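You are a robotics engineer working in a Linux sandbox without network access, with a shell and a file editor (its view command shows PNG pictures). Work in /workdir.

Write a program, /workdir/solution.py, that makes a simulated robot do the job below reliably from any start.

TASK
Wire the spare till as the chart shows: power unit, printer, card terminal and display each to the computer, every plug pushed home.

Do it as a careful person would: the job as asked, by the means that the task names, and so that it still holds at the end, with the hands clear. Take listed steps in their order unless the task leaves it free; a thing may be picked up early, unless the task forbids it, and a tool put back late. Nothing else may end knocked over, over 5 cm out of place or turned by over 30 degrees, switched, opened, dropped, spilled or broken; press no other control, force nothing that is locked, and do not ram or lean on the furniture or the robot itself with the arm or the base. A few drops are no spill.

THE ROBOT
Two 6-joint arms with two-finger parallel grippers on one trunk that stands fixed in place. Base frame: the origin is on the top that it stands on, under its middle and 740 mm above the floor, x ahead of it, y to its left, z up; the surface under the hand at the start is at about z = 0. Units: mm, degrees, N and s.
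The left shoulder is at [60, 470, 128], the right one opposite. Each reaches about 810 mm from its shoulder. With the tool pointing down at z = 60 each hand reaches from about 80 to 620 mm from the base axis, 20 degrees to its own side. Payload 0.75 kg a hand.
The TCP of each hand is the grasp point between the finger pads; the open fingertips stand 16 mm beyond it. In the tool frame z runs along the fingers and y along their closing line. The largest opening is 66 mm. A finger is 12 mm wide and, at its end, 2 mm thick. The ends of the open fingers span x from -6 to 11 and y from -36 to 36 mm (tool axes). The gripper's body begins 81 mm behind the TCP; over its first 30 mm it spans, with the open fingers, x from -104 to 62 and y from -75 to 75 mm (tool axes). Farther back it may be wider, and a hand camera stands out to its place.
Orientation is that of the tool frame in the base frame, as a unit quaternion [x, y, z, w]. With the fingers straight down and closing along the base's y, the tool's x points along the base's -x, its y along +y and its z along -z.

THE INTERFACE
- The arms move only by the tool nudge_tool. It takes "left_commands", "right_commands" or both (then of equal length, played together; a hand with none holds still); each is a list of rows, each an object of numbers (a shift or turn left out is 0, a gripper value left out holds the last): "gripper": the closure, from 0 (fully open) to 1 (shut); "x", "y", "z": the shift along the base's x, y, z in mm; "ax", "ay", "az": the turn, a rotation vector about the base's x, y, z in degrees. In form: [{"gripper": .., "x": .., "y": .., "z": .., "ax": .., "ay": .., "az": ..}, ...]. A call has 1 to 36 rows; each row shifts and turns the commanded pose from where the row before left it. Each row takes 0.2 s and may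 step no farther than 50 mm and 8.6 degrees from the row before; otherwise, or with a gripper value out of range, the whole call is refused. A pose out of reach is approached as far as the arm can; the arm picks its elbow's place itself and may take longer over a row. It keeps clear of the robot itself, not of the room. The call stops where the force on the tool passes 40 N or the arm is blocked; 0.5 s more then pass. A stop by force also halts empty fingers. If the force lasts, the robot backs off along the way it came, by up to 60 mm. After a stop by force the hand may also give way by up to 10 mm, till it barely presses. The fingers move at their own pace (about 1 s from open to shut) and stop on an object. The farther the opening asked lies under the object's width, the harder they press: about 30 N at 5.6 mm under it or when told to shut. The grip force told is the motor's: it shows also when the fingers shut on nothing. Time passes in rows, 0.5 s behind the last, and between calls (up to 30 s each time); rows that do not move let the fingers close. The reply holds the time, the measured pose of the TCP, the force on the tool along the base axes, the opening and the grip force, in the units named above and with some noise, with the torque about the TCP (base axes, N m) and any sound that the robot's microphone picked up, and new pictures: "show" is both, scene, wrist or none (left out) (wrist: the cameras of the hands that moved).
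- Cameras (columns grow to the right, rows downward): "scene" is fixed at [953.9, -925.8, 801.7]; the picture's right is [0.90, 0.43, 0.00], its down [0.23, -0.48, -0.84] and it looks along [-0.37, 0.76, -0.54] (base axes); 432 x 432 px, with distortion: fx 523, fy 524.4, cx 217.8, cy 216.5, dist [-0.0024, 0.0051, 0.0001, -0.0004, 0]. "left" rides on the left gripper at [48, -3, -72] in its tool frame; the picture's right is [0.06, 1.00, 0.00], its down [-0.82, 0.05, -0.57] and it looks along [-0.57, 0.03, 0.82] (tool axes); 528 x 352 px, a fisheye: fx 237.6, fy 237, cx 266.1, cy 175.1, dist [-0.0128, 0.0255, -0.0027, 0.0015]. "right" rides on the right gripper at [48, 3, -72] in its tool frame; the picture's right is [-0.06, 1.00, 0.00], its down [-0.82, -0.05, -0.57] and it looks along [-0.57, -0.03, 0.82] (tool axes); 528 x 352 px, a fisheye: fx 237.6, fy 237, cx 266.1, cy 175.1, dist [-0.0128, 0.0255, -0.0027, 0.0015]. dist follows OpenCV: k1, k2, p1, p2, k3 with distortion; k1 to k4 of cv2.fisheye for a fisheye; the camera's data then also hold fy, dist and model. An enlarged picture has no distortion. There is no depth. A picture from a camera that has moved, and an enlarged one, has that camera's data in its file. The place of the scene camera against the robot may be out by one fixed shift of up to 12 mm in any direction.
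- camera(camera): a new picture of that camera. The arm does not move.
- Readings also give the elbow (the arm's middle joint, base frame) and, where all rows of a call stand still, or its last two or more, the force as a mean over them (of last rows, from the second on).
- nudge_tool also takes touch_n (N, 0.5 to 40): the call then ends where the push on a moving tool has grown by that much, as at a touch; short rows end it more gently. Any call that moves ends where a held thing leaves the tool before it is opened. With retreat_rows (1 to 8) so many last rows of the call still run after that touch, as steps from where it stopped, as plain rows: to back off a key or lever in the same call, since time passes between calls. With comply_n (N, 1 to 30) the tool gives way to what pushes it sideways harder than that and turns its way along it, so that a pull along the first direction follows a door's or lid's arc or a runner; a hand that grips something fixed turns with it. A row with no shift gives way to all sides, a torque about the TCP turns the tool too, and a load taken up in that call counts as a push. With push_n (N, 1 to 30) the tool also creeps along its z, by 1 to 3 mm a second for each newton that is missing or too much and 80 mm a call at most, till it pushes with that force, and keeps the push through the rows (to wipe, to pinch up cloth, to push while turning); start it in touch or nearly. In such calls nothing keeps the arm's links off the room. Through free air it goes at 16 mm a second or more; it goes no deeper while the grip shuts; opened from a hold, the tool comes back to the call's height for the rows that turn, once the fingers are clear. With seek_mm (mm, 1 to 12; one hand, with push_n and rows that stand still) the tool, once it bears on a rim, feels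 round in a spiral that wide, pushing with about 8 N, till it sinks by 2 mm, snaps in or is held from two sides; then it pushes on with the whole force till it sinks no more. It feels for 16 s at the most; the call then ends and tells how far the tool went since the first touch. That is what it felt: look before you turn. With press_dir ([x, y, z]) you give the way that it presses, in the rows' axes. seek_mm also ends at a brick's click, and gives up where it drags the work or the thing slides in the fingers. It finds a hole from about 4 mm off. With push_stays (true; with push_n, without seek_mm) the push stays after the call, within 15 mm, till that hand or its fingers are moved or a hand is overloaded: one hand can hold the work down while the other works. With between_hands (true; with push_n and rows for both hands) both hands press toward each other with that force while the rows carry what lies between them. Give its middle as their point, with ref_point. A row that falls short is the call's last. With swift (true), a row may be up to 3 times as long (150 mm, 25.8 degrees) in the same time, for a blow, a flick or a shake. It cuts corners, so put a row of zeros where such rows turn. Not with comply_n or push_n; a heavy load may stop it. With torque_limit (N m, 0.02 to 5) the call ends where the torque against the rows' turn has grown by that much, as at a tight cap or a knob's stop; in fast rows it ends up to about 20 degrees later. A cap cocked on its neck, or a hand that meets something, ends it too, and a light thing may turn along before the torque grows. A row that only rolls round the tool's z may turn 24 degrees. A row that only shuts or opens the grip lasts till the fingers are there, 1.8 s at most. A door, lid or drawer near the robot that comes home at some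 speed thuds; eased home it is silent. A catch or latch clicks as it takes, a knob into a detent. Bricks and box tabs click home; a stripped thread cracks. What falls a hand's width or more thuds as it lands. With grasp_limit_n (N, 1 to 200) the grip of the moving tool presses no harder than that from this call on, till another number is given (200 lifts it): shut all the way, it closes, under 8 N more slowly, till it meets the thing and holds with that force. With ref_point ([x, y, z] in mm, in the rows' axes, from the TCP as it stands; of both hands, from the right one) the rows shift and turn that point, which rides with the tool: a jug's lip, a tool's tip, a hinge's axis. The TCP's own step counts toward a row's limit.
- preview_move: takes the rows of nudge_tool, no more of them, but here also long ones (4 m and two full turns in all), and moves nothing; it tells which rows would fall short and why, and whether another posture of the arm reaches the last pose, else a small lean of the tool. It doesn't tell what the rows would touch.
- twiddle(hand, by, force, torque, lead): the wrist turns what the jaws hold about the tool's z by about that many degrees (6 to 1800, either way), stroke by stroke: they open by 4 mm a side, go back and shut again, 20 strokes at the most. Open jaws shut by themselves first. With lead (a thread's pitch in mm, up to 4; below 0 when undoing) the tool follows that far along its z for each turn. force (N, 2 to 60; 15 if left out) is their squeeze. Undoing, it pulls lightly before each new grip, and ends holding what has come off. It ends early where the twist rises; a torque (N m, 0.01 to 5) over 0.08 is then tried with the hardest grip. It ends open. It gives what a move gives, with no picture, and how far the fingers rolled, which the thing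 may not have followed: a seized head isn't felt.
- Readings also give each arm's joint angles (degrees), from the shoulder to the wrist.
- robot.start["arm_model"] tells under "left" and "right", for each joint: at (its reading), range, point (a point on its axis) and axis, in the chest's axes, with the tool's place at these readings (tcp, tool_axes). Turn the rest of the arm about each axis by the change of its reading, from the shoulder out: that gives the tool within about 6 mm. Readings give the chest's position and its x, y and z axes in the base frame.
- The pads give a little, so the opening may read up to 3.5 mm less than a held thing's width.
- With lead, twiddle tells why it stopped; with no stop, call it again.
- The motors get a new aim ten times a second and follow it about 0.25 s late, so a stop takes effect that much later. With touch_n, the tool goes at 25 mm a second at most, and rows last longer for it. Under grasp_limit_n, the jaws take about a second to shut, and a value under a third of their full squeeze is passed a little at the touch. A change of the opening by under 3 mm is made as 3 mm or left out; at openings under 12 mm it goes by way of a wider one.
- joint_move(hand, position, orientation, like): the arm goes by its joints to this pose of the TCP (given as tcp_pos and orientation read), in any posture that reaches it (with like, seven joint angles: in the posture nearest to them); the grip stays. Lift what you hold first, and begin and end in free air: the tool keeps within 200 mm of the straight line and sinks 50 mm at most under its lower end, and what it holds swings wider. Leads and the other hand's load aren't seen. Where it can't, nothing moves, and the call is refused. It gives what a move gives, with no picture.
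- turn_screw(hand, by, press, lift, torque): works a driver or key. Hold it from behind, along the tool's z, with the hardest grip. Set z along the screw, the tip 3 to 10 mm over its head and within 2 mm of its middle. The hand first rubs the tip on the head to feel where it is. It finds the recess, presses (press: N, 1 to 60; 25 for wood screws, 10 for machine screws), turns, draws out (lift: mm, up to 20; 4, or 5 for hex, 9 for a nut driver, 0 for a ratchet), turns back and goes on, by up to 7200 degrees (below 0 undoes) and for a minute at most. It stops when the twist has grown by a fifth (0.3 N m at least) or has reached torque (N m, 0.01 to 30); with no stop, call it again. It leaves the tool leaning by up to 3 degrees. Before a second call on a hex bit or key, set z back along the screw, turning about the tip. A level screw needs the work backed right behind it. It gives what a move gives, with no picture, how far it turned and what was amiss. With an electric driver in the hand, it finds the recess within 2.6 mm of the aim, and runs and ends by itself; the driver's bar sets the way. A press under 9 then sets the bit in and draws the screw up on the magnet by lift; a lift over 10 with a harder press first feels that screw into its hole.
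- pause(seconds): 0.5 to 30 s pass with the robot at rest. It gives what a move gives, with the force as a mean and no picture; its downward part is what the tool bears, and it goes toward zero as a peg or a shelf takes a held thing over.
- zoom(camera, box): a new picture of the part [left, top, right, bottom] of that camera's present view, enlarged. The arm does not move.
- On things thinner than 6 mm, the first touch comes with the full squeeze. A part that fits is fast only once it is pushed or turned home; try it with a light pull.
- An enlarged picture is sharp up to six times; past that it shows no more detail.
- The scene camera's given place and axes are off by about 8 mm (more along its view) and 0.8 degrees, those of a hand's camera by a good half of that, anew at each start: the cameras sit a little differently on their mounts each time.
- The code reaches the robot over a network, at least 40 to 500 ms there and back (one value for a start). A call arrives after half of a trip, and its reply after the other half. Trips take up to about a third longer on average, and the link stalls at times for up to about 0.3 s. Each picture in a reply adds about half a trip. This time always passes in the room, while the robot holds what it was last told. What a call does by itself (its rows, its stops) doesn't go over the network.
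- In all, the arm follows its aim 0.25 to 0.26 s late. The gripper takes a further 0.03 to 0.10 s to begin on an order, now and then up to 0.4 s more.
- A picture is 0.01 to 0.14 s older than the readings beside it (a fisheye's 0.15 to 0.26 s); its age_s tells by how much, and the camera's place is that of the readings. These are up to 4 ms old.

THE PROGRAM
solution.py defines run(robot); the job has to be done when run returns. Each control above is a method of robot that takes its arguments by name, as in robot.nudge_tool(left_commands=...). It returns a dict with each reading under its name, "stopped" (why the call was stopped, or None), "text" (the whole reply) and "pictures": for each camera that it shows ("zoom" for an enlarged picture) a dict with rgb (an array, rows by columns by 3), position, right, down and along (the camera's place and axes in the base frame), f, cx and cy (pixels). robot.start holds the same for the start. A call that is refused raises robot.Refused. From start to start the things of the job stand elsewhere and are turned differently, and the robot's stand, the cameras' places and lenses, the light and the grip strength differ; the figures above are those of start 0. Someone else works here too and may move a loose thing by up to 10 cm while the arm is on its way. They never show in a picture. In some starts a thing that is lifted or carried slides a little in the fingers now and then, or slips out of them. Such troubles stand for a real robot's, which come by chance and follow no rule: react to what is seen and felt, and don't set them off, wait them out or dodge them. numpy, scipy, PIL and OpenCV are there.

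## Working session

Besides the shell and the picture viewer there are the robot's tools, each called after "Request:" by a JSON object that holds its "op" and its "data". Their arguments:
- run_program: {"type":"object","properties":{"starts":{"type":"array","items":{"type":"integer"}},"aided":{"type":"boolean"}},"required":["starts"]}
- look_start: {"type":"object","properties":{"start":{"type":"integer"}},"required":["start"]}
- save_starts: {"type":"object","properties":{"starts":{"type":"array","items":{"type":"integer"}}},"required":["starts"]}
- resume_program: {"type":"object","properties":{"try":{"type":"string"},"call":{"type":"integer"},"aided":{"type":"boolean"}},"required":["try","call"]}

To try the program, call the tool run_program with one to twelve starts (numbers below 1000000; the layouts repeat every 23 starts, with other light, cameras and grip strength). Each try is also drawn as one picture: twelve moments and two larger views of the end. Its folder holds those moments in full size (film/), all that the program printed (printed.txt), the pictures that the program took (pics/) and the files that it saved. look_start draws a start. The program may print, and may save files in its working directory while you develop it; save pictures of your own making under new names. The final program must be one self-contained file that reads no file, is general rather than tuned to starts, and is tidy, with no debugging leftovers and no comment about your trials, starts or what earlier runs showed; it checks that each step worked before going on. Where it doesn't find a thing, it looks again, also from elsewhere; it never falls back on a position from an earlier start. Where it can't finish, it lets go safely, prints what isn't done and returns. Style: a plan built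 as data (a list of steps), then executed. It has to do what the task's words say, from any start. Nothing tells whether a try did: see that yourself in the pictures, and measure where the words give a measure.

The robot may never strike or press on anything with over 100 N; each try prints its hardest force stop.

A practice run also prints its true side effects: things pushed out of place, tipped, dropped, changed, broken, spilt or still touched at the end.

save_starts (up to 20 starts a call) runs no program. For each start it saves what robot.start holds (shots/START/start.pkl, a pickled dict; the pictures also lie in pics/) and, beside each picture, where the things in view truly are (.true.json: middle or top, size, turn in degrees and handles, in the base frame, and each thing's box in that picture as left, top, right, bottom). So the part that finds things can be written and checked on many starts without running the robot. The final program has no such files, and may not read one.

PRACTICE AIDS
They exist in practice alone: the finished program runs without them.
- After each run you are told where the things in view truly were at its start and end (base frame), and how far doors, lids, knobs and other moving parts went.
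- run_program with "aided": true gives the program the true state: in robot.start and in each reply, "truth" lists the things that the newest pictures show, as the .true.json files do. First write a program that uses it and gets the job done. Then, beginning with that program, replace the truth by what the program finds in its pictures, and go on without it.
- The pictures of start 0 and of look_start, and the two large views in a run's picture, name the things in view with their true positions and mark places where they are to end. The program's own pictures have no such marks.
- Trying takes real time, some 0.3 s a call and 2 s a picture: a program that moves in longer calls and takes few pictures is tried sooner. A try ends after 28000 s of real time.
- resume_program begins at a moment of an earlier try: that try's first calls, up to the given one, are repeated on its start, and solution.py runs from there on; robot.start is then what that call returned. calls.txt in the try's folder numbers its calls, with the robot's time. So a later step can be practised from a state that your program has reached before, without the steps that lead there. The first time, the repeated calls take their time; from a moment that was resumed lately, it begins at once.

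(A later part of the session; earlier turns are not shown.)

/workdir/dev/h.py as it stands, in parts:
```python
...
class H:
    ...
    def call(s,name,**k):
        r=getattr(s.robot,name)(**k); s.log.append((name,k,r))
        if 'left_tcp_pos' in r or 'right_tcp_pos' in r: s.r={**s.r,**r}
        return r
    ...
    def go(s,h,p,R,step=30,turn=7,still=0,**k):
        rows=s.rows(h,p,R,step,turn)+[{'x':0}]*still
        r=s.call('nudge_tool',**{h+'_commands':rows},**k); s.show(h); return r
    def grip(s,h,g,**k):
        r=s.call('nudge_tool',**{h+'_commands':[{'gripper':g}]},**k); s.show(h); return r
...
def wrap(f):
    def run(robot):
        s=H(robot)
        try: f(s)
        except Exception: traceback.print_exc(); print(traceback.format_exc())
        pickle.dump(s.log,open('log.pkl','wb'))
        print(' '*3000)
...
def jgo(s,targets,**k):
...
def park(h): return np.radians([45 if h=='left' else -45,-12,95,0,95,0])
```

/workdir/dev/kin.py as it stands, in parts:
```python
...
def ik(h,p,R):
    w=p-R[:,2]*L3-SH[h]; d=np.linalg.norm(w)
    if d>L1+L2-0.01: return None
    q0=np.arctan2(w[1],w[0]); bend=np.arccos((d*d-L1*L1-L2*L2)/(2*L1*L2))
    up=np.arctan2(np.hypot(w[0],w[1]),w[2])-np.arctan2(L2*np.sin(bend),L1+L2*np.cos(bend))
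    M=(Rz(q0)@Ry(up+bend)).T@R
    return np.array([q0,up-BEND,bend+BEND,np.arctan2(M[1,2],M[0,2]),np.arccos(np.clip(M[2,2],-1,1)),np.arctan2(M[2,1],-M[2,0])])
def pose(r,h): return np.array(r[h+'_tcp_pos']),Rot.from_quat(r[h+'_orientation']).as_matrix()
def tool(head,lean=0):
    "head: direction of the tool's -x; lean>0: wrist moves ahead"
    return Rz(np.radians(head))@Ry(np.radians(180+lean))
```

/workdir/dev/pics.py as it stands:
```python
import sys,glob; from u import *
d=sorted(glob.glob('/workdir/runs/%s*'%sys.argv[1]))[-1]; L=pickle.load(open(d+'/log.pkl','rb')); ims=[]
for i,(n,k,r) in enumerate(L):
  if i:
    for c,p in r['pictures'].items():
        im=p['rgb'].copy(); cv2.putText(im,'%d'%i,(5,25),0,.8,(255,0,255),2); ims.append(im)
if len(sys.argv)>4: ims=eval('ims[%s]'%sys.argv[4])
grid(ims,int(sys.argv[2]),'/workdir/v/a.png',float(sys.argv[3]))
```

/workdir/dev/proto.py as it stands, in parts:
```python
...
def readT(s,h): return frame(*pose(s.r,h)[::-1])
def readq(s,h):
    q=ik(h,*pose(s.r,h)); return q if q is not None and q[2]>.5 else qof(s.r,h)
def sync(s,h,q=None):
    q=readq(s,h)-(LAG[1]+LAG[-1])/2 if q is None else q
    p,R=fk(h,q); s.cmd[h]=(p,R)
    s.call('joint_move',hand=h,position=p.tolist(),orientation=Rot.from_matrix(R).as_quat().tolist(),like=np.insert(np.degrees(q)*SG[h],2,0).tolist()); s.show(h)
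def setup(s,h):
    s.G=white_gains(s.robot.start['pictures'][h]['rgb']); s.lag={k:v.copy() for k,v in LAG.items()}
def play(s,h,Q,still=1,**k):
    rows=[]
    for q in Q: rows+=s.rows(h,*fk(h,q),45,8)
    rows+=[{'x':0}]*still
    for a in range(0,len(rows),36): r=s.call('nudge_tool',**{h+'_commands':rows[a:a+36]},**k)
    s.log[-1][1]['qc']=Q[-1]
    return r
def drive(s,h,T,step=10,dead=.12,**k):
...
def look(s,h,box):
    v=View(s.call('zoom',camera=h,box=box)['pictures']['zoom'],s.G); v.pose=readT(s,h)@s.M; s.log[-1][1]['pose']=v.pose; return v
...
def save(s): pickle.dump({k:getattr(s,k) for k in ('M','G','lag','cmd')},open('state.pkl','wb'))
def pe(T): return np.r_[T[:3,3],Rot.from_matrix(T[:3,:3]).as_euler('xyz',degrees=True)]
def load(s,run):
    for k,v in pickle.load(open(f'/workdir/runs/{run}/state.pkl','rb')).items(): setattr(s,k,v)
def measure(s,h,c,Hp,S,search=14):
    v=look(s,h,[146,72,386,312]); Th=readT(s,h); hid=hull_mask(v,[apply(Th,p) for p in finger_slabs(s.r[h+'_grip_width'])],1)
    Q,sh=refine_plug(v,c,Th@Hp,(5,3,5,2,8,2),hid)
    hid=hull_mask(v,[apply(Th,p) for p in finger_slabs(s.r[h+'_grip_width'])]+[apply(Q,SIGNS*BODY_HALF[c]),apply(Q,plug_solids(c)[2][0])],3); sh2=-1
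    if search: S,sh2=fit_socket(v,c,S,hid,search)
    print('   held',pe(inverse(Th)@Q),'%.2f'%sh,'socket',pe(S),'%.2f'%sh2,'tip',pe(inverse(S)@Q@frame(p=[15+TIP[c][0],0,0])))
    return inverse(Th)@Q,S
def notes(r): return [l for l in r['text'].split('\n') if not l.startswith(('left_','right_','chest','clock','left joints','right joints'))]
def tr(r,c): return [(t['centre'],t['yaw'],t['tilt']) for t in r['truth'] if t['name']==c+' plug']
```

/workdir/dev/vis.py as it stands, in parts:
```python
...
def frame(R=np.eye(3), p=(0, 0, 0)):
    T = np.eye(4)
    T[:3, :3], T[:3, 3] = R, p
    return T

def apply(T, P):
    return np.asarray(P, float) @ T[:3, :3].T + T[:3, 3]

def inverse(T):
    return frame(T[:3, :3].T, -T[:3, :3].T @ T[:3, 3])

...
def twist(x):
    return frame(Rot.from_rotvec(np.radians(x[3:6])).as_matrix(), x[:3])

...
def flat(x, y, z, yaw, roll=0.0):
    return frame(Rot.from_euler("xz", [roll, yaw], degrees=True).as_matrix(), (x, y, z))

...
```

View /workdir/v/a.png

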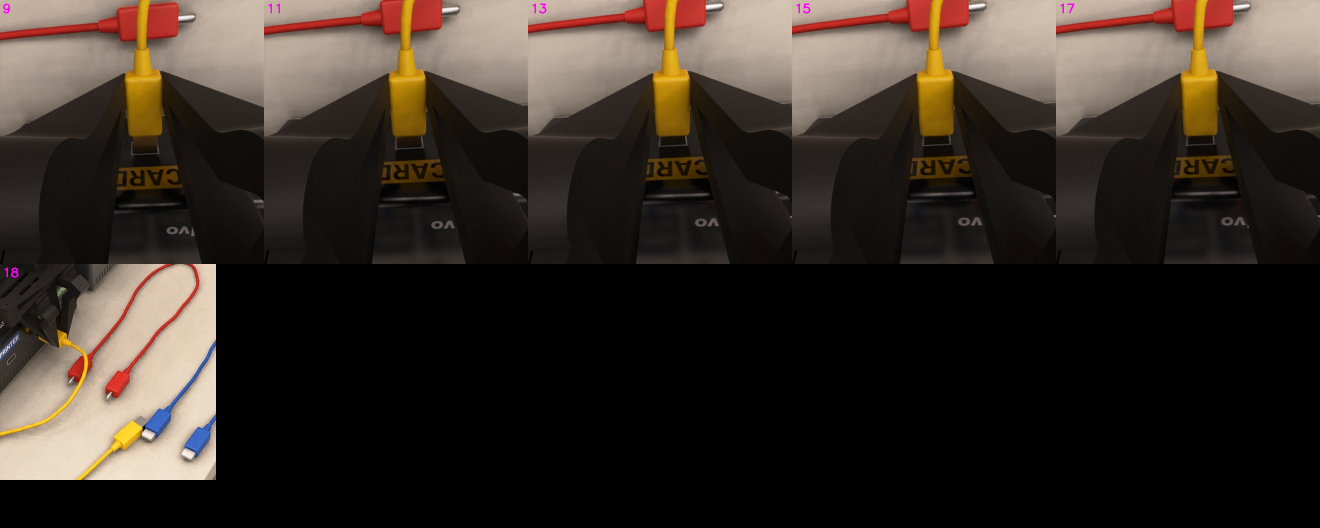

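```bash
cd /workdir/dev; cat > ../solution.py <<'E'
import sys; sys.path.insert(0,'/workdir/dev')
from proto import *
@wrap
def run(s):
    h='right'; c='yellow'; load(s,'012_start19')
    Hp=inverse(frame(p=[-7,0,-4])@frame(tool(0,0))@frame(p=[-3.5,0,-16])); S=flat(424,-124,32,180)
    Hp,S=measure(s,h,c,Hp,S); R=S[:3,:3].copy()
    for d in (14,8,3):
        drive(s,h,S@frame(p=[-28-d,0,0])@inverse(Hp),4); _,S=measure(s,h,c,Hp,S,4); S[:3,:3]=R
    p,R=s.cmd[h]
    s.go(h,p+S[:3,0]*10,R,step=2.5,still=2)
    q0=ik(h,*s.cmd[h]); K=np.array([43,265,227,10.4,100,10.4]); J=jac(h,readq(s,h),np.array([0,0,12.]))[:3]/1000
    for F in (0,3,6,9,12,15,18,21,24,27,30,20,10,0):
        r=play(s,h,[q0+J.T@(S[:3,0]*F)/K],still=3); q=readq(s,h); Jq=jac(h,q); W=r.get(h+'_mean force',r[h+'_ft_force'])
        print(F,'TIP',pe(inverse(S)@readT(s,h)@Hp@frame(p=[28,0,0])),'F',W,r[h+'_ft_torque'],r[h+'_grip_width'],notes(r)); print('    dq',np.degrees(q-ik(h,*s.cmd[h])),'tau',Jq[:3].T@W/1000+Jq[3:].T@r[h+'_ft_torque'])
        look(s,h,[146,72,386,312]); print('   ',tr(s.log[-1][2],c)[-1])
        if r['stopped']: break
    r=s.call('zoom',camera='scene',box=[150,200,250,300])
    save(s)
E
```

```text
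(no output)
```

Request:
{"op": "resume_program", "data": {"try": "012_start19", "call": 27, "aided": true}}

```text
start 19: the program ran to its end; ended at 43 s after 21 calls; force stops 0; side effects: spare yellow lead b is still touched; picture: runs/015_start19/film.png
truly, at the start (base frame, mm): red lead middle [504.0, 1.0, 3.0]; red plug middle [531.0, -128.0, 6.0], turned -179.0 degrees; red plug middle [483.0, -129.0, 6.0], turned -179.0 degrees; blue lead middle [626.0, -25.0, 3.0]; blue plug middle [644.0, -156.0, 6.0], turned 177.0 degrees; blue plug middle [596.0, -154.0, 6.0], turned 177.0 degrees; yellow lead middle [479.0, -373.0, 3.0]; yellow plug middle [525.0, -250.0, 6.0], turned -15.0 degrees; yellow plug middle [479.0, -238.0, 6.0], turned -15.0 degrees; green lead middle [602.0, -451.0, 3.0]; green plug middle [611.0, -319.0, 6.0], turned 7.0 degrees; green plug middle [563.0, -325.0, 6.0], turned 7.0 degrees; wiring chart middle [191.0, -36.0, 210.0], turned 95.0 degrees
truly, at the end (base frame, mm): red lead middle [504.0, 1.0, 3.0]; red plug middle [531.0, -128.0, 6.0], turned -179.0 degrees; red plug middle [483.0, -129.0, 6.0], turned -179.0 degrees; blue lead middle [626.0, -25.0, 3.0]; blue plug middle [644.0, -156.0, 6.0], turned 177.0 degrees; blue plug middle [596.0, -154.0, 6.0], turned 178.0 degrees; yellow lead middle [498.0, -244.0, 9.0]; yellow plug middle [577.0, -182.0, 6.0], turned -12.0 degrees; yellow plug middle [445.0, -125.0, 36.0], turned 88.0 degrees; green lead middle [602.0, -451.0, 3.0]; green plug middle [611.0, -319.0, 6.0], turned 7.0 degrees; green plug middle [563.0, -325.0, 6.0], turned 7.0 degrees; wiring chart middle [191.0, -36.0, 210.0], turned 95.0 degrees
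```

```bash
cd /workdir/dev; cut -c1-260 ../runs/015_start19/printed.txt | tail -n +8; python pics.py 015 5 .5 '4::2'
```

```text
8 t34.2 [ 453.8 -126.7   48.2] err [  4.48  -3.77 -19.16] dq [-0.58  2.53 -0.67 -0.12 -0.23  0.44] F [14.7, 12.1, -4.2] g 14.7 33.0 
0 TIP [ 1.75  0.17 -0.22 -0.49  0.47 -1.17] F [15.21, 11.75, -4.3] [-0.1, 0.01, -0.11] 14.7 []
    dq [-0.62  2.52 -0.71 -0.06 -0.12  0.5 ] tau [-0.7   0.79 -4.21 -0.25 -3.68  0.1 ]
    ([449.0, -125.0, 35.0], 89.0, 91)
3 TIP [ 5.01 -0.37 -0.   -0.95  0.13 -1.16] F [18.48, 9.02, -3.21] [-0.41, -0.12, -0.03] 14.7 []
    dq [-1.88  2.   -0.06 -1.47 -0.79  0.33] tau [-2.86  0.27 -4.66 -1.35 -3.73  0.  ]
    ([446.0, -125.0, 35.0], 89.0, 92)
6 TIP [ 5.15 -0.63  0.59 -1.78 -0.55 -1.47] F [19.19, 3.75, -4.49] [-0.37, -0.51, 0.11] 15.0 []
    dq [-3.6   1.94 -0.22 -2.34 -1.04 -0.15] tau [-5.02  0.84 -3.76 -2.4  -3.48 -0.16]
    ([446.0, -125.0, 35.0], 89.0, 92)
9 TIP [ 5.81 -1.05  1.65 -2.72 -1.35 -2.12] F [19.74, -1.01, -7.4] [-0.2, -0.67, 0.07] 15.0 []
    dq [-5.36  1.78 -0.27 -3.04 -1.29 -0.37] tau [-7.1   2.33 -2.36 -3.1  -3.19 -0.13]
    ([445.0, -125.0, 36.0], 89.0, 91)
12 TIP [ 6.03 -1.36  2.36 -3.42 -2.04 -2.53] F [25.69, -3.04, -4.84] [-0.46, -0.68, 0.17] 15.0 []
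    dq [-7.04  1.75 -0.5  -4.01 -1.42 -0.65] tau [-9.83  0.89 -3.95 -4.26 -3.79 -0.24]
    ([445.0, -125.0, 36.0], 88.0, 91)
15 TIP [ 5.87 -1.77  2.47 -3.89 -2.39 -3.07] F [30.79, -2.49, -4.08] [-0.18, 0.31, 0.02] 15.2 ['stops so far: 1', 'stopped in row 3 (right hand): the arm was blocked; the commanded pose is now the measured one']
    dq [-8.57  1.72 -0.65 -5.42 -1.76 -0.53] tau [-11.52   0.73  -4.87  -3.88  -4.11   0.01]
    ([445.0, -125.0, 36.0], 88.0, 91)
                                                                                                                                                                                                                                                                    
```

```bash
cd /workdir/dev; cat > ../solution.py <<'E'
import sys; sys.path.insert(0,'/workdir/dev')
from proto import *
@wrap
def run(s):
    h='right'; c='yellow'; load(s,'012_start19')
    Hp=inverse(frame(p=[-7,0,-4])@frame(tool(0,0))@frame(p=[-3.5,0,-16])); S=flat(424,-124,32,180)
    Hp,S=measure(s,h,c,Hp,S); S=S@twist([0,0,0,0,0,1.5]); R=S[:3,:3].copy()
    for d in (14,8,3):
        drive(s,h,S@frame(p=[-28-d,0,0])@inverse(Hp),4); _,S=measure(s,h,c,Hp,S,4); S[:3,:3]=R
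    p,R=s.cmd[h]
    K=np.array([78,400,400,50,150,12]); J=jac(h,readq(s,h),np.array([0,0,12.]))[:3]/1000
    for d,F in ((3,1),(6,2),(8,4),(8,7),(8,10),(8,13),(8,16),(8,19),(8,22),(8,25),(8,28),(8,31),(8,34),(8,38)):
        r=play(s,h,[ik(h,p+S[:3,0]*d-[0,0,min(d,5)*.5],R)+J.T@(S[:3,0]*F)/K],still=3); q=readq(s,h); Jq=jac(h,q); W=r.get(h+'_mean force',r[h+'_ft_force'])
        print(F,'TIP',pe(inverse(S)@readT(s,h)@Hp@frame(p=[28,0,0])),'F',W,r[h+'_ft_torque'],r[h+'_grip_width'],notes(r)); print('    dq',np.degrees(q-ik(h,*s.cmd[h])),end='')
        look(s,h,[146,72,386,312]); print('   ',tr(s.log[-1][2],c)[-1])
        if r['stopped']: break
    r=s.call('zoom',camera='scene',box=[140,190,212,262])
    save(s)
E
```

```text
(no output)
```

Request:
{"op": "resume_program", "data": {"try": "012_start19", "call": 27, "aided": true}}

```text
start 19: the program ran to its end; ended at 52 s after 34 calls; force stops 0; side effects: spare yellow lead b is still touched; picture: runs/016_start19/film.png
truly, at the start (base frame, mm): red lead middle [504.0, 1.0, 3.0]; red plug middle [531.0, -128.0, 6.0], turned -179.0 degrees; red plug middle [483.0, -129.0, 6.0], turned -179.0 degrees; blue lead middle [626.0, -25.0, 3.0]; blue plug middle [644.0, -156.0, 6.0], turned 177.0 degrees; blue plug middle [596.0, -154.0, 6.0], turned 177.0 degrees; yellow lead middle [479.0, -373.0, 3.0]; yellow plug middle [525.0, -250.0, 6.0], turned -15.0 degrees; yellow plug middle [479.0, -238.0, 6.0], turned -15.0 degrees; green lead middle [602.0, -451.0, 3.0]; green plug middle [611.0, -319.0, 6.0], turned 7.0 degrees; green plug middle [563.0, -325.0, 6.0], turned 7.0 degrees; wiring chart middle [191.0, -36.0, 210.0], turned 95.0 degrees
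truly, at the end (base frame, mm): red lead middle [504.0, 1.0, 3.0]; red plug middle [531.0, -128.0, 6.0], turned -179.0 degrees; red plug middle [483.0, -129.0, 6.0], turned -179.0 degrees; blue lead middle [626.0, -25.0, 3.0]; blue plug middle [644.0, -156.0, 6.0], turned 177.0 degrees; blue plug middle [596.0, -154.0, 6.0], turned 178.0 degrees; yellow lead middle [497.0, -242.0, 8.0]; yellow plug middle [577.0, -182.0, 6.0], turned -12.0 degrees; yellow plug middle [440.0, -123.0, 35.0], turned 92.0 degrees; green lead middle [602.0, -451.0, 3.0]; green plug middle [611.0, -319.0, 6.0], turned 7.0 degrees; green plug middle [563.0, -325.0, 6.0], turned 7.0 degrees; wiring chart middle [191.0, -36.0, 210.0], turned 95.0 degrees
```

```bash
cd /workdir/dev; cut -c1-460 ../runs/016_start19/printed.txt | tail -n +8; python pics.py 016 3 .9 '-3:'
```

```text
1 TIP [ 6.54  0.35 -7.   -0.02  0.01 -0.14] F [9.46, 7.63, -1.02] [-0.16, 0.19, 0.03] 14.7 []
    dq [-0.35  2.17 -0.33 -0.03  0.38  0.05]    ([450.0, -123.0, 35.0], 92.0, 92)
2 TIP [ 7.99  0.44 -7.01 -0.26  0.37 -0.58] F [12.69, 9.05, -1.91] [-0.12, 0.08, -0.06] 14.7 []
    dq [-0.7   1.99 -0.27 -0.22 -0.03  0.41]    ([448.0, -124.0, 35.0], 91.0, 92)
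4 TIP [11.    0.33 -7.05 -0.5   0.37 -0.69] F [13.9, 8.81, -1.61] [-0.19, 0.0, 0.0] 14.7 []
    dq [-1.17  1.72  0.14 -0.3  -0.52  0.46]    ([445.0, -124.0, 35.0], 91.0, 92)
7 TIP [11.08  0.47 -7.01 -0.6   0.49 -0.57] F [12.94, 5.53, -2.82] [-0.05, -0.19, -0.03] 14.7 []
    dq [-1.88  1.54  0.28 -0.69 -0.98  0.33]    ([445.0, -124.0, 35.0], 91.0, 92)
10 TIP [11.18  0.46 -7.01 -0.6   0.49 -0.57] F [11.81, 2.89, -3.24] [0.09, -0.3, -0.02] 14.7 []
    dq [-2.58  1.5   0.21 -1.11 -1.18  0.34]    ([445.0, -124.0, 35.0], 91.0, 92)
13 TIP [12.06  0.41 -6.53 -0.5   0.14 -0.58] F [12.74, 0.62, -3.01] [0.0, -0.4, 0.04] 14.7 []
    dq [-3.27  1.56 -0.13 -1.38 -0.89  0.3 ]    ([444.0, -124.0, 35.0], 91.0, 92)
16 TIP [12.06  0.41 -6.43 -0.5   0.14 -0.58] F [20.47, 5.12, -1.54] [-0.06, -0.22, 0.04] 14.7 []
    dq [-3.98  1.52 -0.24 -1.79 -1.07  0.3 ]    ([444.0, -124.0, 35.0], 91.0, 92)
19 TIP [13.26  0.06 -6.19 -0.49  0.02 -0.35] F [22.06, 5.19, -0.66] [-0.2, -0.24, 0.05] 14.7 []
    dq [-4.59  1.41 -0.24 -2.12 -1.19  0.13]    ([443.0, -124.0, 35.0], 91.0, 92)
22 TIP [13.36  0.05 -6.19 -0.49  0.02 -0.35] F [22.83, 3.62, -1.1] [-0.04, -0.49, 0.05] 14.7 []
    dq [-5.28  1.37 -0.31 -2.53 -1.39  0.14]    ([443.0, -124.0, 35.0], 91.0, 92)
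25 TIP [16.5  -0.06 -5.75 -0.5  -0.67 -0.02] F [21.23, 0.78, 0.1] [-0.12, -0.43, 0.13] 14.7 []
    dq [-5.93  1.26 -0.31 -2.46 -1.07 -0.31]    ([440.0, -123.0, 35.0], 92.0, 92)
28 TIP [16.59 -0.17 -5.75 -0.5  -0.67 -0.02] F [24.54, 1.4, 1.55] [-0.33, -0.3, 0.12] 14.7 []
    dq [-6.62  1.23 -0.41 -2.88 -1.27 -0.3 ]    ([440.0, -123.0, 35.0], 92.0, 92)
31 TIP [16.69 -0.18 -5.75 -0.5  -0.67 -0.02] F [25.74, 0.2, 0.85] [-0.13, -0.5, 0.17] 14.7 []
    dq [-7.31  1.19 -0.49 -3.29 -1.47 -0.29]    ([440.0, -123.0, 35.0], 92.0, 92)
34 TIP [16.82 -0.3  -5.93 -0.62 -0.89 -0.01] F [28.45, 0.78, -1.05] [-0.44, 0.12, -0.04] 14.7 ['heard: snap', 'stops so far: 1', 'stopped in row 3 (right hand): the arm was blocked; the commanded pose is now the measured one']
    dq [-8.09  1.25 -0.69 -3.45 -1.55 -0.46]    ([440.0, -123.0, 35.0], 92.0, 92)
                                                                                                                                                                                                                                                                                                                                                                                                                                                                            
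```

View /workdir/v/a.png

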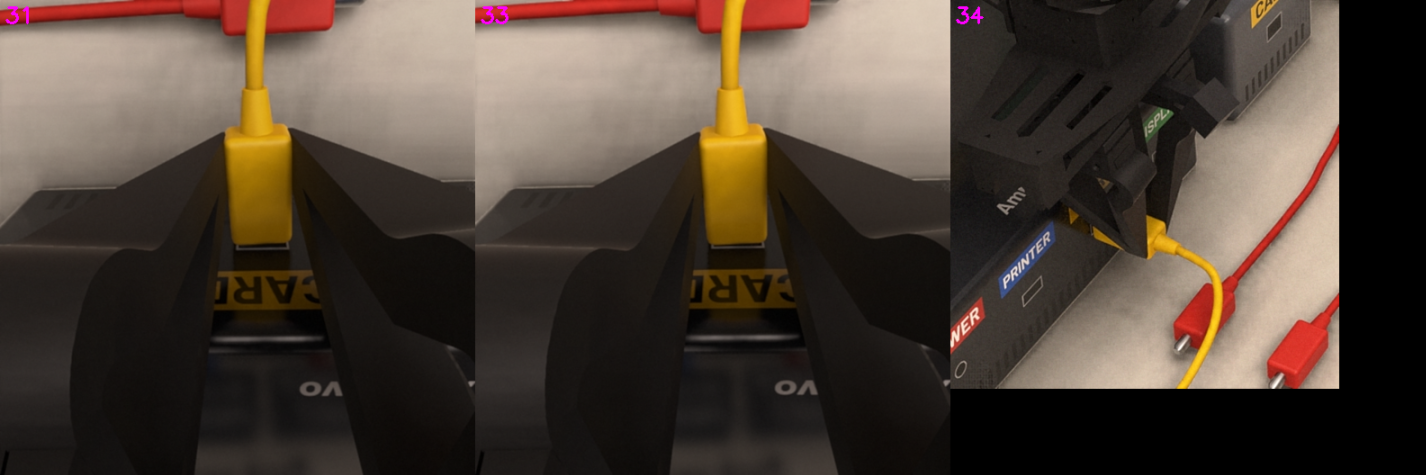

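```bash
cd /workdir/dev; cat > ../solution.py <<'E'
import sys; sys.path.insert(0,'/workdir/dev')
from proto import *
@wrap
def run(s):
    h='right'; c='yellow'; load(s,'016_start19'); s.cmd[h]=pose(s.r,h); p,R=s.cmd[h]; ax=np.array([-1,-.04,0])
    K=np.array([72,400,300,50,130,12]); J=jac(h,readq(s,h),np.array([0,0,12.]))[:3]/1000; q0=ik(h,p,R)-np.radians([0,1.3,0,0,0,0])
    for F in (0,10,20,26,30,10,0,-5,-10,0):
        r=play(s,h,[q0+J.T@(ax*F)/K],still=3); q=readq(s,h); W=r.get(h+'_mean force',r[h+'_ft_force'])
        print(F,pe(readT(s,h)),'F',W,r[h+'_ft_torque'],r[h+'_grip_width'],notes(r)); print('    dq',np.degrees(q-ik(h,*s.cmd[h])),end='')
        look(s,h,[216,160,316,260]); print('   ',tr(s.log[-1][2],c)[-1])
        if r['stopped']: break
    s.grip(h,.55); look(s,h,[216,160,316,260]); print('   ',tr(s.log[-1][2],c)[-1])
    drive(s,h,frame(p=[15,0,40])@readT(s,h),8); drive(s,h,frame(tool(110,0),[462,-118,75]),20)
    look(s,h,[146,72,386,312]); print('   ',tr(s.log[-1][2],c)[-1])
    r=s.call('pause',seconds=30); look(s,h,[146,72,386,312]); print('   ',tr(s.log[-1][2],c)[-1])
E
```

```text
(no output)
```

Request:
{"op": "resume_program", "data": {"try": "016_start19", "call": 59, "aided": true}}

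```text
start 19: the program ran to its end; ended at 98 s after 17 calls; force stops 0; side effects: none; picture: runs/017_start19/film.png
truly, at the start (base frame, mm): red lead middle [504.0, 1.0, 3.0]; red plug middle [531.0, -128.0, 6.0], turned -179.0 degrees; red plug middle [483.0, -129.0, 6.0], turned -179.0 degrees; blue lead middle [626.0, -25.0, 3.0]; blue plug middle [644.0, -156.0, 6.0], turned 177.0 degrees; blue plug middle [596.0, -154.0, 6.0], turned 177.0 degrees; yellow lead middle [479.0, -373.0, 3.0]; yellow plug middle [525.0, -250.0, 6.0], turned -15.0 degrees; yellow plug middle [479.0, -238.0, 6.0], turned -15.0 degrees; green lead middle [602.0, -451.0, 3.0]; green plug middle [611.0, -319.0, 6.0], turned 7.0 degrees; green plug middle [563.0, -325.0, 6.0], turned 7.0 degrees; wiring chart middle [191.0, -36.0, 210.0], turned 95.0 degrees
truly, at the end (base frame, mm): red lead middle [504.0, 1.0, 3.0]; red plug middle [531.0, -128.0, 6.0], turned -179.0 degrees; red plug middle [483.0, -129.0, 6.0], turned -179.0 degrees; blue lead middle [626.0, -25.0, 3.0]; blue plug middle [644.0, -156.0, 6.0], turned 177.0 degrees; blue plug middle [596.0, -154.0, 6.0], turned 178.0 degrees; yellow lead middle [497.0, -243.0, 9.0]; yellow plug middle [577.0, -182.0, 6.0], turned -12.0 degrees; yellow plug middle [439.0, -124.0, 36.0], turned 91.0 degrees; green lead middle [602.0, -451.0, 3.0]; green plug middle [611.0, -319.0, 6.0], turned 7.0 degrees; green plug middle [563.0, -325.0, 6.0], turned 7.0 degrees; wiring chart middle [191.0, -36.0, 210.0], turned 95.0 degrees
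```

```bash
cd /workdir/dev; tail -4 ../runs/016_start19/calls.txt; cut -c1-360 ../runs/017_start19/printed.txt; python pics.py 017 4 .7 '0:1]+ims[4:5]+ims[-3:-1'
```

```text
58 51.0 s zoom
59 52.1 s nudge_tool
60 52.2 s zoom
61 52.4 s zoom
0 [ 444.5  -125.     48.5  -177.33   -2.5     3.84] F [9.02, 8.54, -3.43] [-0.22, 0.0, -0.05] 14.7 ['stops so far: 1']
    dq [-0.01  1.28  0.02  0.    0.   -0.01]    ([440.0, -123.0, 35.0], 92.0, 92)
10 [ 444.3  -125.3    48.8  -177.1    -2.84    3.48] F [19.53, 7.86, -6.54] [0.1, -0.46, -0.01] 14.7 ['stops so far: 1']
    dq [-2.63  0.81  0.18 -1.48 -1.37  0.36]    ([440.0, -124.0, 36.0], 92.0, 91)
20 [ 443.8  -125.     48.8  -177.1    -2.61    3.37] F [22.07, 2.71, -6.53] [-0.14, -0.71, 0.01] 14.7 ['stops so far: 1']
    dq [-5.25  0.79 -0.43 -2.75 -1.85  0.43]    ([439.0, -124.0, 36.0], 91.0, 91)
26 [ 443.5  -125.1    49.1  -177.09   -2.49    3.26] F [29.07, 1.89, -5.18] [-0.04, -0.66, -0.01] 14.7 ['stops so far: 1']
    dq [-6.84  0.71 -0.73 -3.53 -2.14  0.51]    ([439.0, -124.0, 36.0], 91.0, 91)
30 [ 443.5  -125.2    49.2  -177.08   -2.26    3.04] F [30.88, -0.27, -3.9] [-0.21, 0.26, 0.03] 14.7 ['stops so far: 2', 'stopped in row 3 (right hand): the arm was blocked; the commanded pose is now the measured one']
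    dq [-7.95  0.77 -1.11 -3.95 -2.16  0.62]    ([439.0, -124.0, 36.0], 91.0, 90)
11 t60.7 [ 444.1 -126.1   49.3] err [ 69.63 -49.97  -1.39] dq [-7.97  0.69 -0.96 -4.29 -2.35  0.62] F [3.0, 3.1, 1.2] g 29.7 0.0 
    ([439.0, -124.0, 36.0], 91.0, 90)
13 t63.3 d [-1.11  0.25 -8.32  0.04  8.09 -1.02] e [-6.9   3.59 -6.09 -3.79 -0.16  1.45] miss [ 60.4 -35.7   8. ] [2.04 3.14 8.22] [-9.1, -5.5, -2.0] 
14 t66.7 d [ 7.74  2.31 -0.14 -1.1   5.14 72.89] e [ -6.91  10.4  -18.58  -5.72  11.77  -0.47] miss [ 57.6 -61.3   3.3] [-3.15  7.11  6.56] [-11.2, -6.6, -2.4] 
    ([439.0, -124.0, 36.0], 91.0, 90)
    ([439.0, -124.0, 36.0], 91.0, 90)
                                                                                                                                                                                                                                                                                                                                                                        
```

View /workdir/v/a.png

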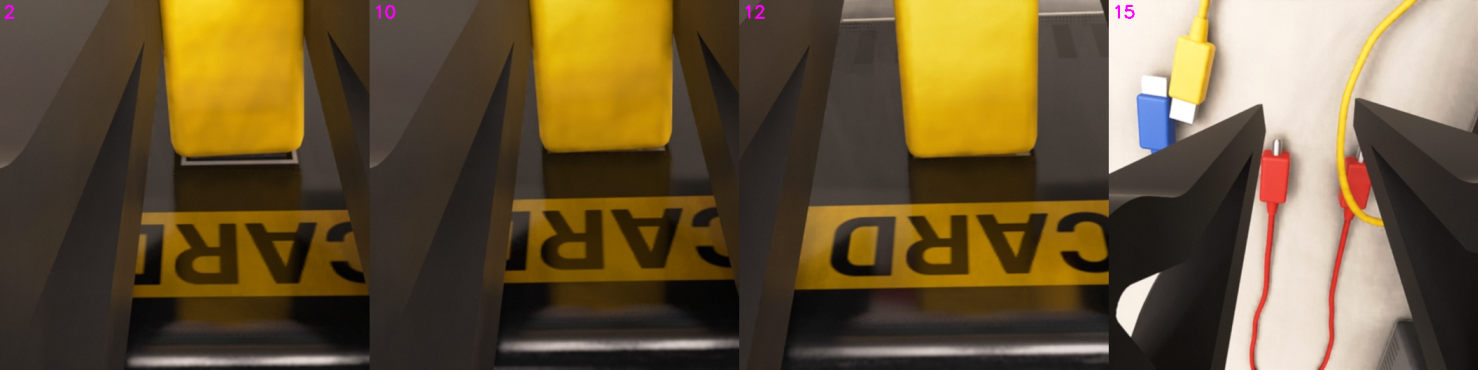

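```bash
cd /workdir/dev; cat > ../solution.py <<'E'
import sys; sys.path.insert(0,'/workdir/dev')
from proto import *
@wrap
def run(s):
    h='right'; setup(s,h); sync(s,h)
    def chart(r=None):
        r=r or s.call('camera',camera='scene'); t=[t for t in r['truth'] if 'chart' in t['name']][0]; return np.r_[t['centre'],t['yaw'],t.get('tilt',0)]
    c0=chart(s.robot.start); print(c0,np.degrees(readq(s,h)))
    C=flat(c0[0],c0[1],0,c0[3]-90); e=apply(C,[0,-215,0])-SH[h]; a0=np.degrees(np.arctan2(e[1],e[0])); d=np.hypot(*e[:2]); print('end',a0,d)
    jgo(s,{h:park(h),'left':park('left')})
    for off in range(70,0,-6):
        a=a0-np.degrees(np.arcsin(off/d)); jgo(s,{h:np.radians([a,40,35,0,95,0])}); c=chart(); print('OFF',off,c)
        if np.abs(c-c0).max()>0.5: break
    jgo(s,{h:np.radians([-10,-15,60,0,100,0])})
    c=chart(); C=flat(c[0],c[1],0,c[3]-90)
    G=C@frame(tool(90,-25),[0,-130,410]); up=lambda z:frame(p=[0,0,z])
    jgo(s,{h:ik(h,(up(55)@G)[:3,3],G[:3,:3])*[0,1,1,1,1,1]})
    drive(s,h,up(55)@G,25); s.call('camera',camera=h); drive(s,h,G,10); print(chart())
    s.grip(h,1); print(chart()); drive(s,h,up(12)@G,4); print(chart())
    P=C@frame(p=[0,130,0])
    for a in (4,8,12): T=P@twist([0,a,0,0,0,-a])@inverse(P)@G; drive(s,h,up(12)@T,5); print(chart())
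    drive(s,h,T,4); print(chart()); s.grip(h,0); print(chart(),notes(s.r)); drive(s,h,up(55)@T,10); print(chart())
    jgo(s,{h:readq(s,h)*[0,1,1,1,1,1]}); print(chart())
E
```

```text
(no output)
```

Request:
{"op": "run_program", "data": {"starts": [15,3,7], "aided": true}}

```text
start 15: the program ran to its end; ended at 11 s after 4 calls; force stops 0; side effects: none; picture: runs/018_start15/film.png
truly, at the start (base frame, mm): red lead middle [488.0, 125.0, 3.0]; red plug middle [523.0, -2.0, 6.0], turned -175.0 degrees; red plug middle [476.0, -6.0, 6.0], turned -175.0 degrees; blue lead middle [617.0, 144.0, 3.0]; blue plug middle [636.0, 13.0, 6.0], turned 178.0 degrees; blue plug middle [588.0, 15.0, 6.0], turned 178.0 degrees; yellow lead middle [455.0, -346.0, 3.0]; yellow plug middle [503.0, -233.0, 6.0], turned -30.0 degrees; yellow plug middle [461.0, -209.0, 6.0], turned -30.0 degrees; green lead middle [553.0, -212.0, 3.0]; green plug middle [519.0, -85.0, 6.0], turned 23.0 degrees; green plug middle [475.0, -104.0, 6.0], turned 23.0 degrees; wiring chart middle [168.0, -184.0, 210.0], turned 89.0 degrees
truly, at the end (base frame, mm): red lead middle [488.0, 125.0, 3.0]; red plug middle [523.0, -2.0, 6.0], turned -175.0 degrees; red plug middle [476.0, -6.0, 6.0], turned -175.0 degrees; blue lead middle [617.0, 144.0, 3.0]; blue plug middle [636.0, 13.0, 6.0], turned 178.0 degrees; blue plug middle [588.0, 15.0, 6.0], turned 178.0 degrees; yellow lead middle [455.0, -346.0, 3.0]; yellow plug middle [503.0, -233.0, 6.0], turned -30.0 degrees; yellow plug middle [461.0, -209.0, 6.0], turned -30.0 degrees; green lead middle [553.0, -212.0, 3.0]; green plug middle [519.0, -85.0, 6.0], turned 23.0 degrees; green plug middle [475.0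, -104.0, 6.0], turned 23.0 degrees

start 3: the program ran to its end; ended at 7 s after 4 calls; force stops 0; side effects: none; picture: runs/018_start3/film.png
truly, at the start (base frame, mm): red lead middle [459.0, 30.0, 3.0]; red plug middle [511.0, -83.0, 6.0], turned -153.0 degrees; red plug middle [468.0, -105.0, 6.0], turned -153.0 degrees; blue lead middle [600.0, 164.0, 3.0]; blue plug middle [626.0, 34.0, 6.0], turned -179.0 degrees; blue plug middle [578.0, 33.0, 6.0], turned -179.0 degrees; yellow lead middle [475.0, -337.0, 4.0]; yellow plug middle [499.0, -207.0, 6.0], turned -5.0 degrees; yellow plug middle [452.0, -205.0, 6.0], turned 0.0 degrees; green lead middle [545.0, -327.0, 4.0]; green plug middle [619.0, -219.0, 6.0], turned -26.0 degrees; green plug middle [578.0, -198.0, 6.0], turned -19.0 degrees; wiring chart middle [173.0, -184.0, 210.0], turned 77.0 degrees
truly, at the end (base frame, mm): red lead middle [459.0, 30.0, 3.0]; red plug middle [511.0, -83.0, 6.0], turned -153.0 degrees; red plug middle [468.0, -105.0, 6.0], turned -153.0 degrees; blue lead middle [600.0, 164.0, 3.0]; blue plug middle [626.0, 34.0, 6.0], turned -179.0 degrees; blue plug middle [578.0, 33.0, 6.0], turned -179.0 degrees; yellow lead middle [475.0, -337.0, 4.0]; yellow plug middle [499.0, -207.0, 6.0], turned -5.0 degrees; yellow plug middle [452.0, -205.0, 6.0], turned 0.0 degrees; green lead middle [545.0, -327.0, 4.0]; green plug middle [619.0, -219.0, 6.0], turned -26.0 degrees; green plug middle [578.0, -198.0, 6.0], turned -19.0 degrees

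start 7: the program ran to its end; ended at 21 s after 10 calls; force stops 0; side effects: none; picture: runs/018_start7/film.png
truly, at the start (base frame, mm): red lead middle [518.0, 170.0, 3.0]; red plug middle [517.0, 38.0, 6.0], turned 169.0 degrees; red plug middle [470.0, 47.0, 6.0], turned 169.0 degrees; blue lead middle [640.0, 242.0, 3.0]; blue plug middle [625.0, 111.0, 6.0], turned 163.0 degrees; blue plug middle [579.0, 125.0, 6.0], turned 163.0 degrees; yellow lead middle [488.0, -302.0, 3.0]; yellow plug middle [531.0, -175.0, 6.0], turned -8.0 degrees; yellow plug middle [483.0, -168.0, 6.0], turned -8.0 degrees; green lead middle [572.0, -192.0, 3.0]; green plug middle [620.0, -71.0, 6.0], turned -16.0 degrees; green plug middle [574.0, -58.0, 6.0], turned -16.0 degrees; wiring chart middle [174.0, -137.0, 210.0], turned 97.0 degrees
truly, at the end (base frame, mm): red lead middle [518.0, 170.0, 3.0]; red plug middle [517.0, 38.0, 6.0], turned 169.0 degrees; red plug middle [470.0, 47.0, 6.0], turned 169.0 degrees; blue lead middle [640.0, 242.0, 3.0]; blue plug middle [625.0, 111.0, 6.0], turned 163.0 degrees; blue plug middle [579.0, 125.0, 6.0], turned 163.0 degrees; yellow lead middle [488.0, -302.0, 3.0]; yellow plug middle [531.0, -175.0, 6.0], turned -8.0 degrees; yellow plug middle [483.0, -168.0, 6.0], turned -8.0 degrees; green lead middle [572.0, -192.0, 3.0]; green plug middle [620.0, -71.0, 6.0], turned -16.0 degrees; green plug middle [574.0, -58.0, 6.0], turned -16.0 degrees
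```

```bash
cd /workdir/dev; for s in 15 3 7; do grep -v ' err ' ../runs/018_start$s/printed.txt | sed 's/ d \[.*miss/ miss/' | cut -c1-150; grep ' g [0-9]\.' ../runs/018_start$s/printed.txt; done; python pics.py 018_start15 4 .7 '-13:-1:2'
```

```text
[ 168. -184.  210.   89.    0.] [ 0.07 -3.81 99.45 -0.12 85.17 -0.15]
end 34.269894557648776 126.14769397305508
Traceback (most recent call last):
  File "/workdir/dev/h.py", line 28, in run
    try: f(s)
         ~^^^
  File "solution.py", line 12, in run
    a=a0-np.degrees(np.arcsin(off/d)); jgo(s,{h:np.radians([a,40,35,0,95,0])}); c=chart(); print('OFF',off,c)
                                                                                  ~~~~~^^
  File "solution.py", line 7, in chart
    r=r or s.call('camera',camera='scene'); t=[t for t in r['truth'] if 'chart' in t['name']][0]; return np.r_[t['centre'],t['yaw'],t.get('tilt',0)]
                                              ~~~~~~~~~~~~~~~~~~~~~~~~~~~~~~~~~~~~~~~~~~~~~~~^^^
IndexError: list index out of range
Traceback (most recent call last):
  File "/workdir/dev/h.py", line 28, in run
    try: f(s)
         ~^^^
  File "solution.py", line 12, in run
    a=a0-np.degrees(np.arcsin(off/d)); jgo(s,{h:np.radians([a,40,35,0,95,0])}); c=chart(); print('OFF',off,c)
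                                                                                  ~~~~~^^
  File "solution.py", line 7, in chart
    r=r or s.call('camera',camera='scene'); t=[t for t in r['truth'] if 'chart' in t['name']][0]; return np.r_[t['centre'],t['yaw'],t.get('tilt',0)]
                                              ~~~~~~~~~~~~~~~~~~~~~~~~~~~~~~~~~~~~~~~~~~~~~~~^^^
IndexError: list index out of range

                                                                                                                                                      
[ 173. -184.  210.   77.    0.] [-0.08 -3.83 99.24 -0.12 85.51 -0.19]
end 49.8090917434545 100.15786390565334
Traceback (most recent call last):
  File "/workdir/dev/h.py", line 28, in run
    try: f(s)
         ~^^^
  File "solution.py", line 12, in run
    a=a0-np.degrees(np.arcsin(off/d)); jgo(s,{h:np.radians([a,40,35,0,95,0])}); c=chart(); print('OFF',off,c)
                                                                                  ~~~~~^^
  File "solution.py", line 7, in chart
    r=r or s.call('camera',camera='scene'); t=[t for t in r['truth'] if 'chart' in t['name']][0]; return np.r_[t['centre'],t['yaw'],t.get('tilt',0)]
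                                              ~~~~~~~~~~~~~~~~~~~~~~~~~~~~~~~~~~~~~~~~~~~~~~~^^^
IndexError: list index out of range
Traceback (most recent call last):
  File "/workdir/dev/h.py", line 28, in run
    try: f(s)
         ~^^^
  File "solution.py", line 12, in run
    a=a0-np.degrees(np.arcsin(off/d)); jgo(s,{h:np.radians([a,40,35,0,95,0])}); c=chart(); print('OFF',off,c)
                                                                                  ~~~~~^^
  File "solution.py", line 7, in chart
    r=r or s.call('camera',camera='scene'); t=[t for t in r['truth'] if 'chart' in t['name']][0]; return np.r_[t['centre'],t['yaw'],t.get('tilt',0)]
                                              ~~~~~~~~~~~~~~~~~~~~~~~~~~~~~~~~~~~~~~~~~~~~~~~^^^
IndexError: list index out of range

                                                                                                                                                      
[ 174. -137.  210.   97.    0.] [29.37  8.47 77.19 -0.06 95.16 29.13]
end 40.466626425438 184.2860595926871
OFF 70 [ 174. -137.  210.   97.    0.]
OFF 64 [ 174. -137.  210.   97.    0.]
OFF 58 [ 171. -135.  210.   96.    0.]
Traceback (most recent call last):
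  File "/workdir/dev/h.py", line 28, in run
    try: f(s)
         ~^^^
  File "solution.py", line 15, in run
    c=chart(); C=flat(c[0],c[1],0,c[3]-90)
  File "solution.py", line 7, in chart
    r=r or s.call('camera',camera='scene'); t=[t for t in r['truth'] if 'chart' in t['name']][0]; return np.r_[t['centre'],t['yaw'],t.get('tilt',0)]
                                              ~~~~~~~~~~~~~~~~~~~~~~~~~~~~~~~~~~~~~~~~~~~~~~~^^^
IndexError: list index out of range
Traceback (most recent call last):
  File "/workdir/dev/h.py", line 28, in run
    try: f(s)
         ~^^^
  File "solution.py", line 15, in run
    c=chart(); C=flat(c[0],c[1],0,c[3]-90)
  File "solution.py", line 7, in chart
    r=r or s.call('camera',camera='scene'); t=[t for t in r['truth'] if 'chart' in t['name']][0]; return np.r_[t['centre'],t['yaw'],t.get('tilt',0)]
                                              ~~~~~~~~~~~~~~~~~~~~~~~~~~~~~~~~~~~~~~~~~~~~~~~^^^
IndexError: list index out of range

                                                                                                                                                      Traceback (most recent call last):
  File "/workdir/dev/pics.py", line 8, in <module>
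    grid(ims,int(sys.argv[2]),'/workdir/v/a.png',float(sys.argv[3]))
    ~~~~^^^^^^^^^^^^^^^^^^^^^^^^^^^^^^^^^^^^^^^^^^^^^^^^^^^^^^^^^^^^
  File "/workdir/dev/u.py", line 17, in grid
    h=max(i.shape[0] for i in ims); w=max(i.shape[1] for i in ims)
ValueError: max() iterable argument is empty
```

View /workdir/v/a.png

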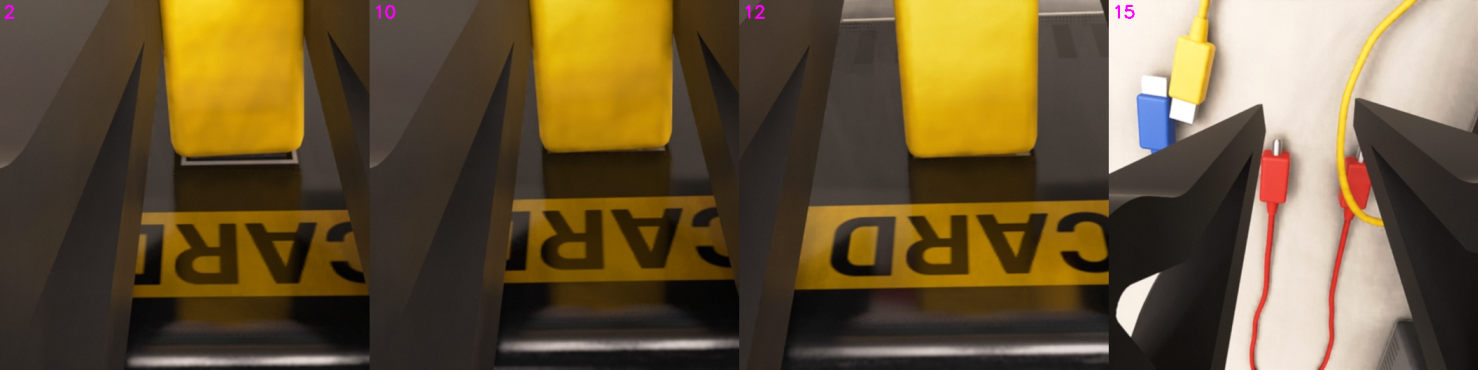

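```bash
cd /workdir/dev; sed -i 's/traceback.print_exc(); //' h.py; cat > ../solution.py <<'E'
import sys; sys.path.insert(0,'/workdir/dev')
from proto import *
@wrap
def run(s):
    h='right'; setup(s,h); sync(s,h)
    def chart(r=None):
        r=r or s.call('camera',camera='scene'); return [np.r_[t['centre'],t['yaw'],t.get('tilt',0)] for t in r['truth'] if 'chart' in t['name']]
    c=chart(s.robot.start)[0]; C=flat(c[0],c[1],0,c[3]-90)
    jgo(s,{h:park(h),'left':park('left')})
    g=frame(tool(90,-32),[0,-6,416]); G=C@g; up=lambda z:frame(p=[0,0,z])
    jgo(s,{h:ik(h,(up(55)@G)[:3,3],G[:3,:3])*[0,1,1,1,1,1]})
    for A,B in ((C,flat(125,-20,0,0)),(flat(125,-20,0,0),C)):
        G=A@g; T=B@g
        drive(s,h,up(55)@G,25); s.call('camera',camera=h); drive(s,h,G,10); print(chart())
        s.grip(h,1); print(chart()); drive(s,h,up(20)@G,4); print(chart()); s.call('camera',camera=h)
        drive(s,h,up(20)@T,12); print(chart())
        drive(s,h,T,4); print(chart(),notes(s.r)); s.grip(h,0); print(chart(),notes(s.r)); drive(s,h,up(55)@T,10)
    jgo(s,{h:readq(s,h)*[0,1,1,1,1,1]}); print(chart())
E
```

```text
(no output)
```

Request:
{"op": "run_program", "data": {"starts": [13], "aided": true}}

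```text
start 13: the program ran to its end; ended at 34 s after 18 calls; force stops 0; side effects: none; picture: runs/019_start13/film.png
truly, at the start (base frame, mm): red lead middle [464.0, 74.0, 3.0]; red plug middle [526.0, -32.0, 6.0], turned -146.0 degrees; red plug middle [487.0, -59.0, 6.0], turned -146.0 degrees; blue lead middle [636.0, 173.0, 3.0]; blue plug middle [595.0, 48.0, 6.0], turned 152.0 degrees; blue plug middle [553.0, 71.0, 6.0], turned 152.0 degrees; yellow lead middle [522.0, -279.0, 3.0]; yellow plug middle [516.0, -146.0, 6.0], turned 13.0 degrees; yellow plug middle [468.0, -155.0, 6.0], turned 14.0 degrees; green lead middle [584.0, -371.0, 4.0]; green plug middle [621.0, -235.0, 6.0], turned -7.0 degrees; green plug middle [573.0, -250.0, 6.0], turned -12.0 degrees; wiring chart middle [150.0, -180.0, 210.0], turned 96.0 degrees
truly, at the end (base frame, mm): red lead middle [464.0, 74.0, 3.0]; red plug middle [526.0, -32.0, 6.0], turned -146.0 degrees; red plug middle [487.0, -59.0, 6.0], turned -146.0 degrees; blue lead middle [636.0, 173.0, 3.0]; blue plug middle [595.0, 48.0, 6.0], turned 152.0 degrees; blue plug middle [553.0, 71.0, 6.0], turned 152.0 degrees; yellow lead middle [522.0, -279.0, 3.0]; yellow plug middle [516.0, -146.0, 6.0], turned 13.0 degrees; yellow plug middle [468.0, -155.0, 6.0], turned 14.0 degrees; green lead middle [584.0, -371.0, 4.0]; green plug middle [621.0, -235.0, 6.0], turned -7.0 degrees; green plug middle [573.0, -250.0, 6.0], turned -12.0 degrees; wiring chart middle [102.0, -13.0, 210.0], turned 90.0 degrees
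```

```bash
cd /workdir/dev; cat ../runs/019_start13/printed.txt | sed 's/ d \[.*\] e / e /' | cut -c1-170; python pics.py 019 5 .6 '0:5]+ims[5:8]+ims[-2:'
```

```text
1 t1.0 [ 394.7 -470.1  202.7] err [ 0.67 -0.2  -6.72] dq [ 0.01  1.04  0.08 -0.08  0.11  0.05] F [1.3, -0.3, -0.3] g 66.0 0.0 
2 t6.8 [ 273.4 -682.3  260.5] err [  0.79   0.31 -10.36] dq [ 0.1  1.1  0.9  0.  -0.1  0.1] F [1.0, -0.3, -3.9] g 66.0 0.1 
2 t6.8 [273.3 684.1 272.8] err [0.69 1.49 1.94] dq [ 0.9  0.7 -1.1 -1.1  1.   0.9] F [3.5, 4.3, 2.8] g 66.0 0.0 
3 t10.7 [ 355.9 -409.6  464.3] err [ 4.2  -1.25 -6.7 ] dq [ 0.    0.84  0.2  -0.41  0.41  0.33] F [0.1, -0.2, -5.2] g 66.0 0.1 
4 t14.6 e [-0.47  0.33  0.88  0.2  -0.17 -0.27] miss [-4.33 -6.13  7.2 ] [ 0.43 -1.64 -0.98] [0.2, -0.9, 0.4] 
6 t17.7 e [-0.36  0.73  0.33  0.39  0.2  -0.17] miss [-0.63 -0.93 -3.9 ] [-0.41  0.68  0.06] [1.9, 3.8, 5.2] 
[array([ 150., -180.,  210.,   96.,    0.])]
8 t20.1 [ 152.7 -188.3  411.4] err [ 4.69  1.02 -6.29] dq [-0.66  0.66  0.47 -0.03  0.15 -1.52] F [1.8, 2.4, -0.2] g 4.0 23.0 
[array([ 144., -181.,  211.,   96.,    1.])]
10 t23.3 e [-0.19  0.42  1.85 -0.74  0.22 -0.54] miss [ 1.27 -0.93 -9.8 ] [-0.42  2.01  0.25] [-2.1, -4.9, -18.5] 
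[array([ 137., -180.,  226.,   95.,    1.])]
13 t28.2 e [-0.03  0.62  2.6   0.01  0.16 -0.35] miss [-2.8  1.9 -8.7] [-0.75  1.41  0.05] [-1.9, -9.9, -21.2] 
[array([104., -14., 227.,  89.,   1.])]
15 t30.6 e [ 0.33  1.64 -0.19  0.35  0.23 -0.23] miss [-1.8  4.5 -5.1] [-0.63  0.59 -0.16] [0.4, 13.1, 9.9] 
[array([106., -13., 211.,  90.,   1.])] []
17 t33.6 [121.4 -21.4 410.8] err [ -4.1    8.07 -12.1 ] dq [ 0.48  1.62 -0.23  0.34  0.36 -0.3 ] F [0.2, -1.4, -1.7] g 65.8 0.2 
[array([102., -13., 210.,  90.,   0.])] []
Traceback (most recent call last):
  File "/workdir/dev/h.py", line 28, in run
    try: f(s)
         ~^^^
  File "solution.py", line 17, in run
    drive(s,h,T,4); print(chart(),notes(s.r)); s.grip(h,0); print(chart(),notes(s.r)); drive(s,h,up(55)@T,10)
                                                                                       ~~~~~^^^^^^^^^^^^^^^^^
  File "/workdir/dev/proto.py", line 23, in drive
    q0=readq(s,h); q=ik(h,T[:3,3],T[:3,:3]); d=q-q0; c0=ik(h,*s.cmd[h])
                                               ~^~~
TypeError: unsupported operand type(s) for -: 'NoneType' and 'float'

                                                                                                                                                                          
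```

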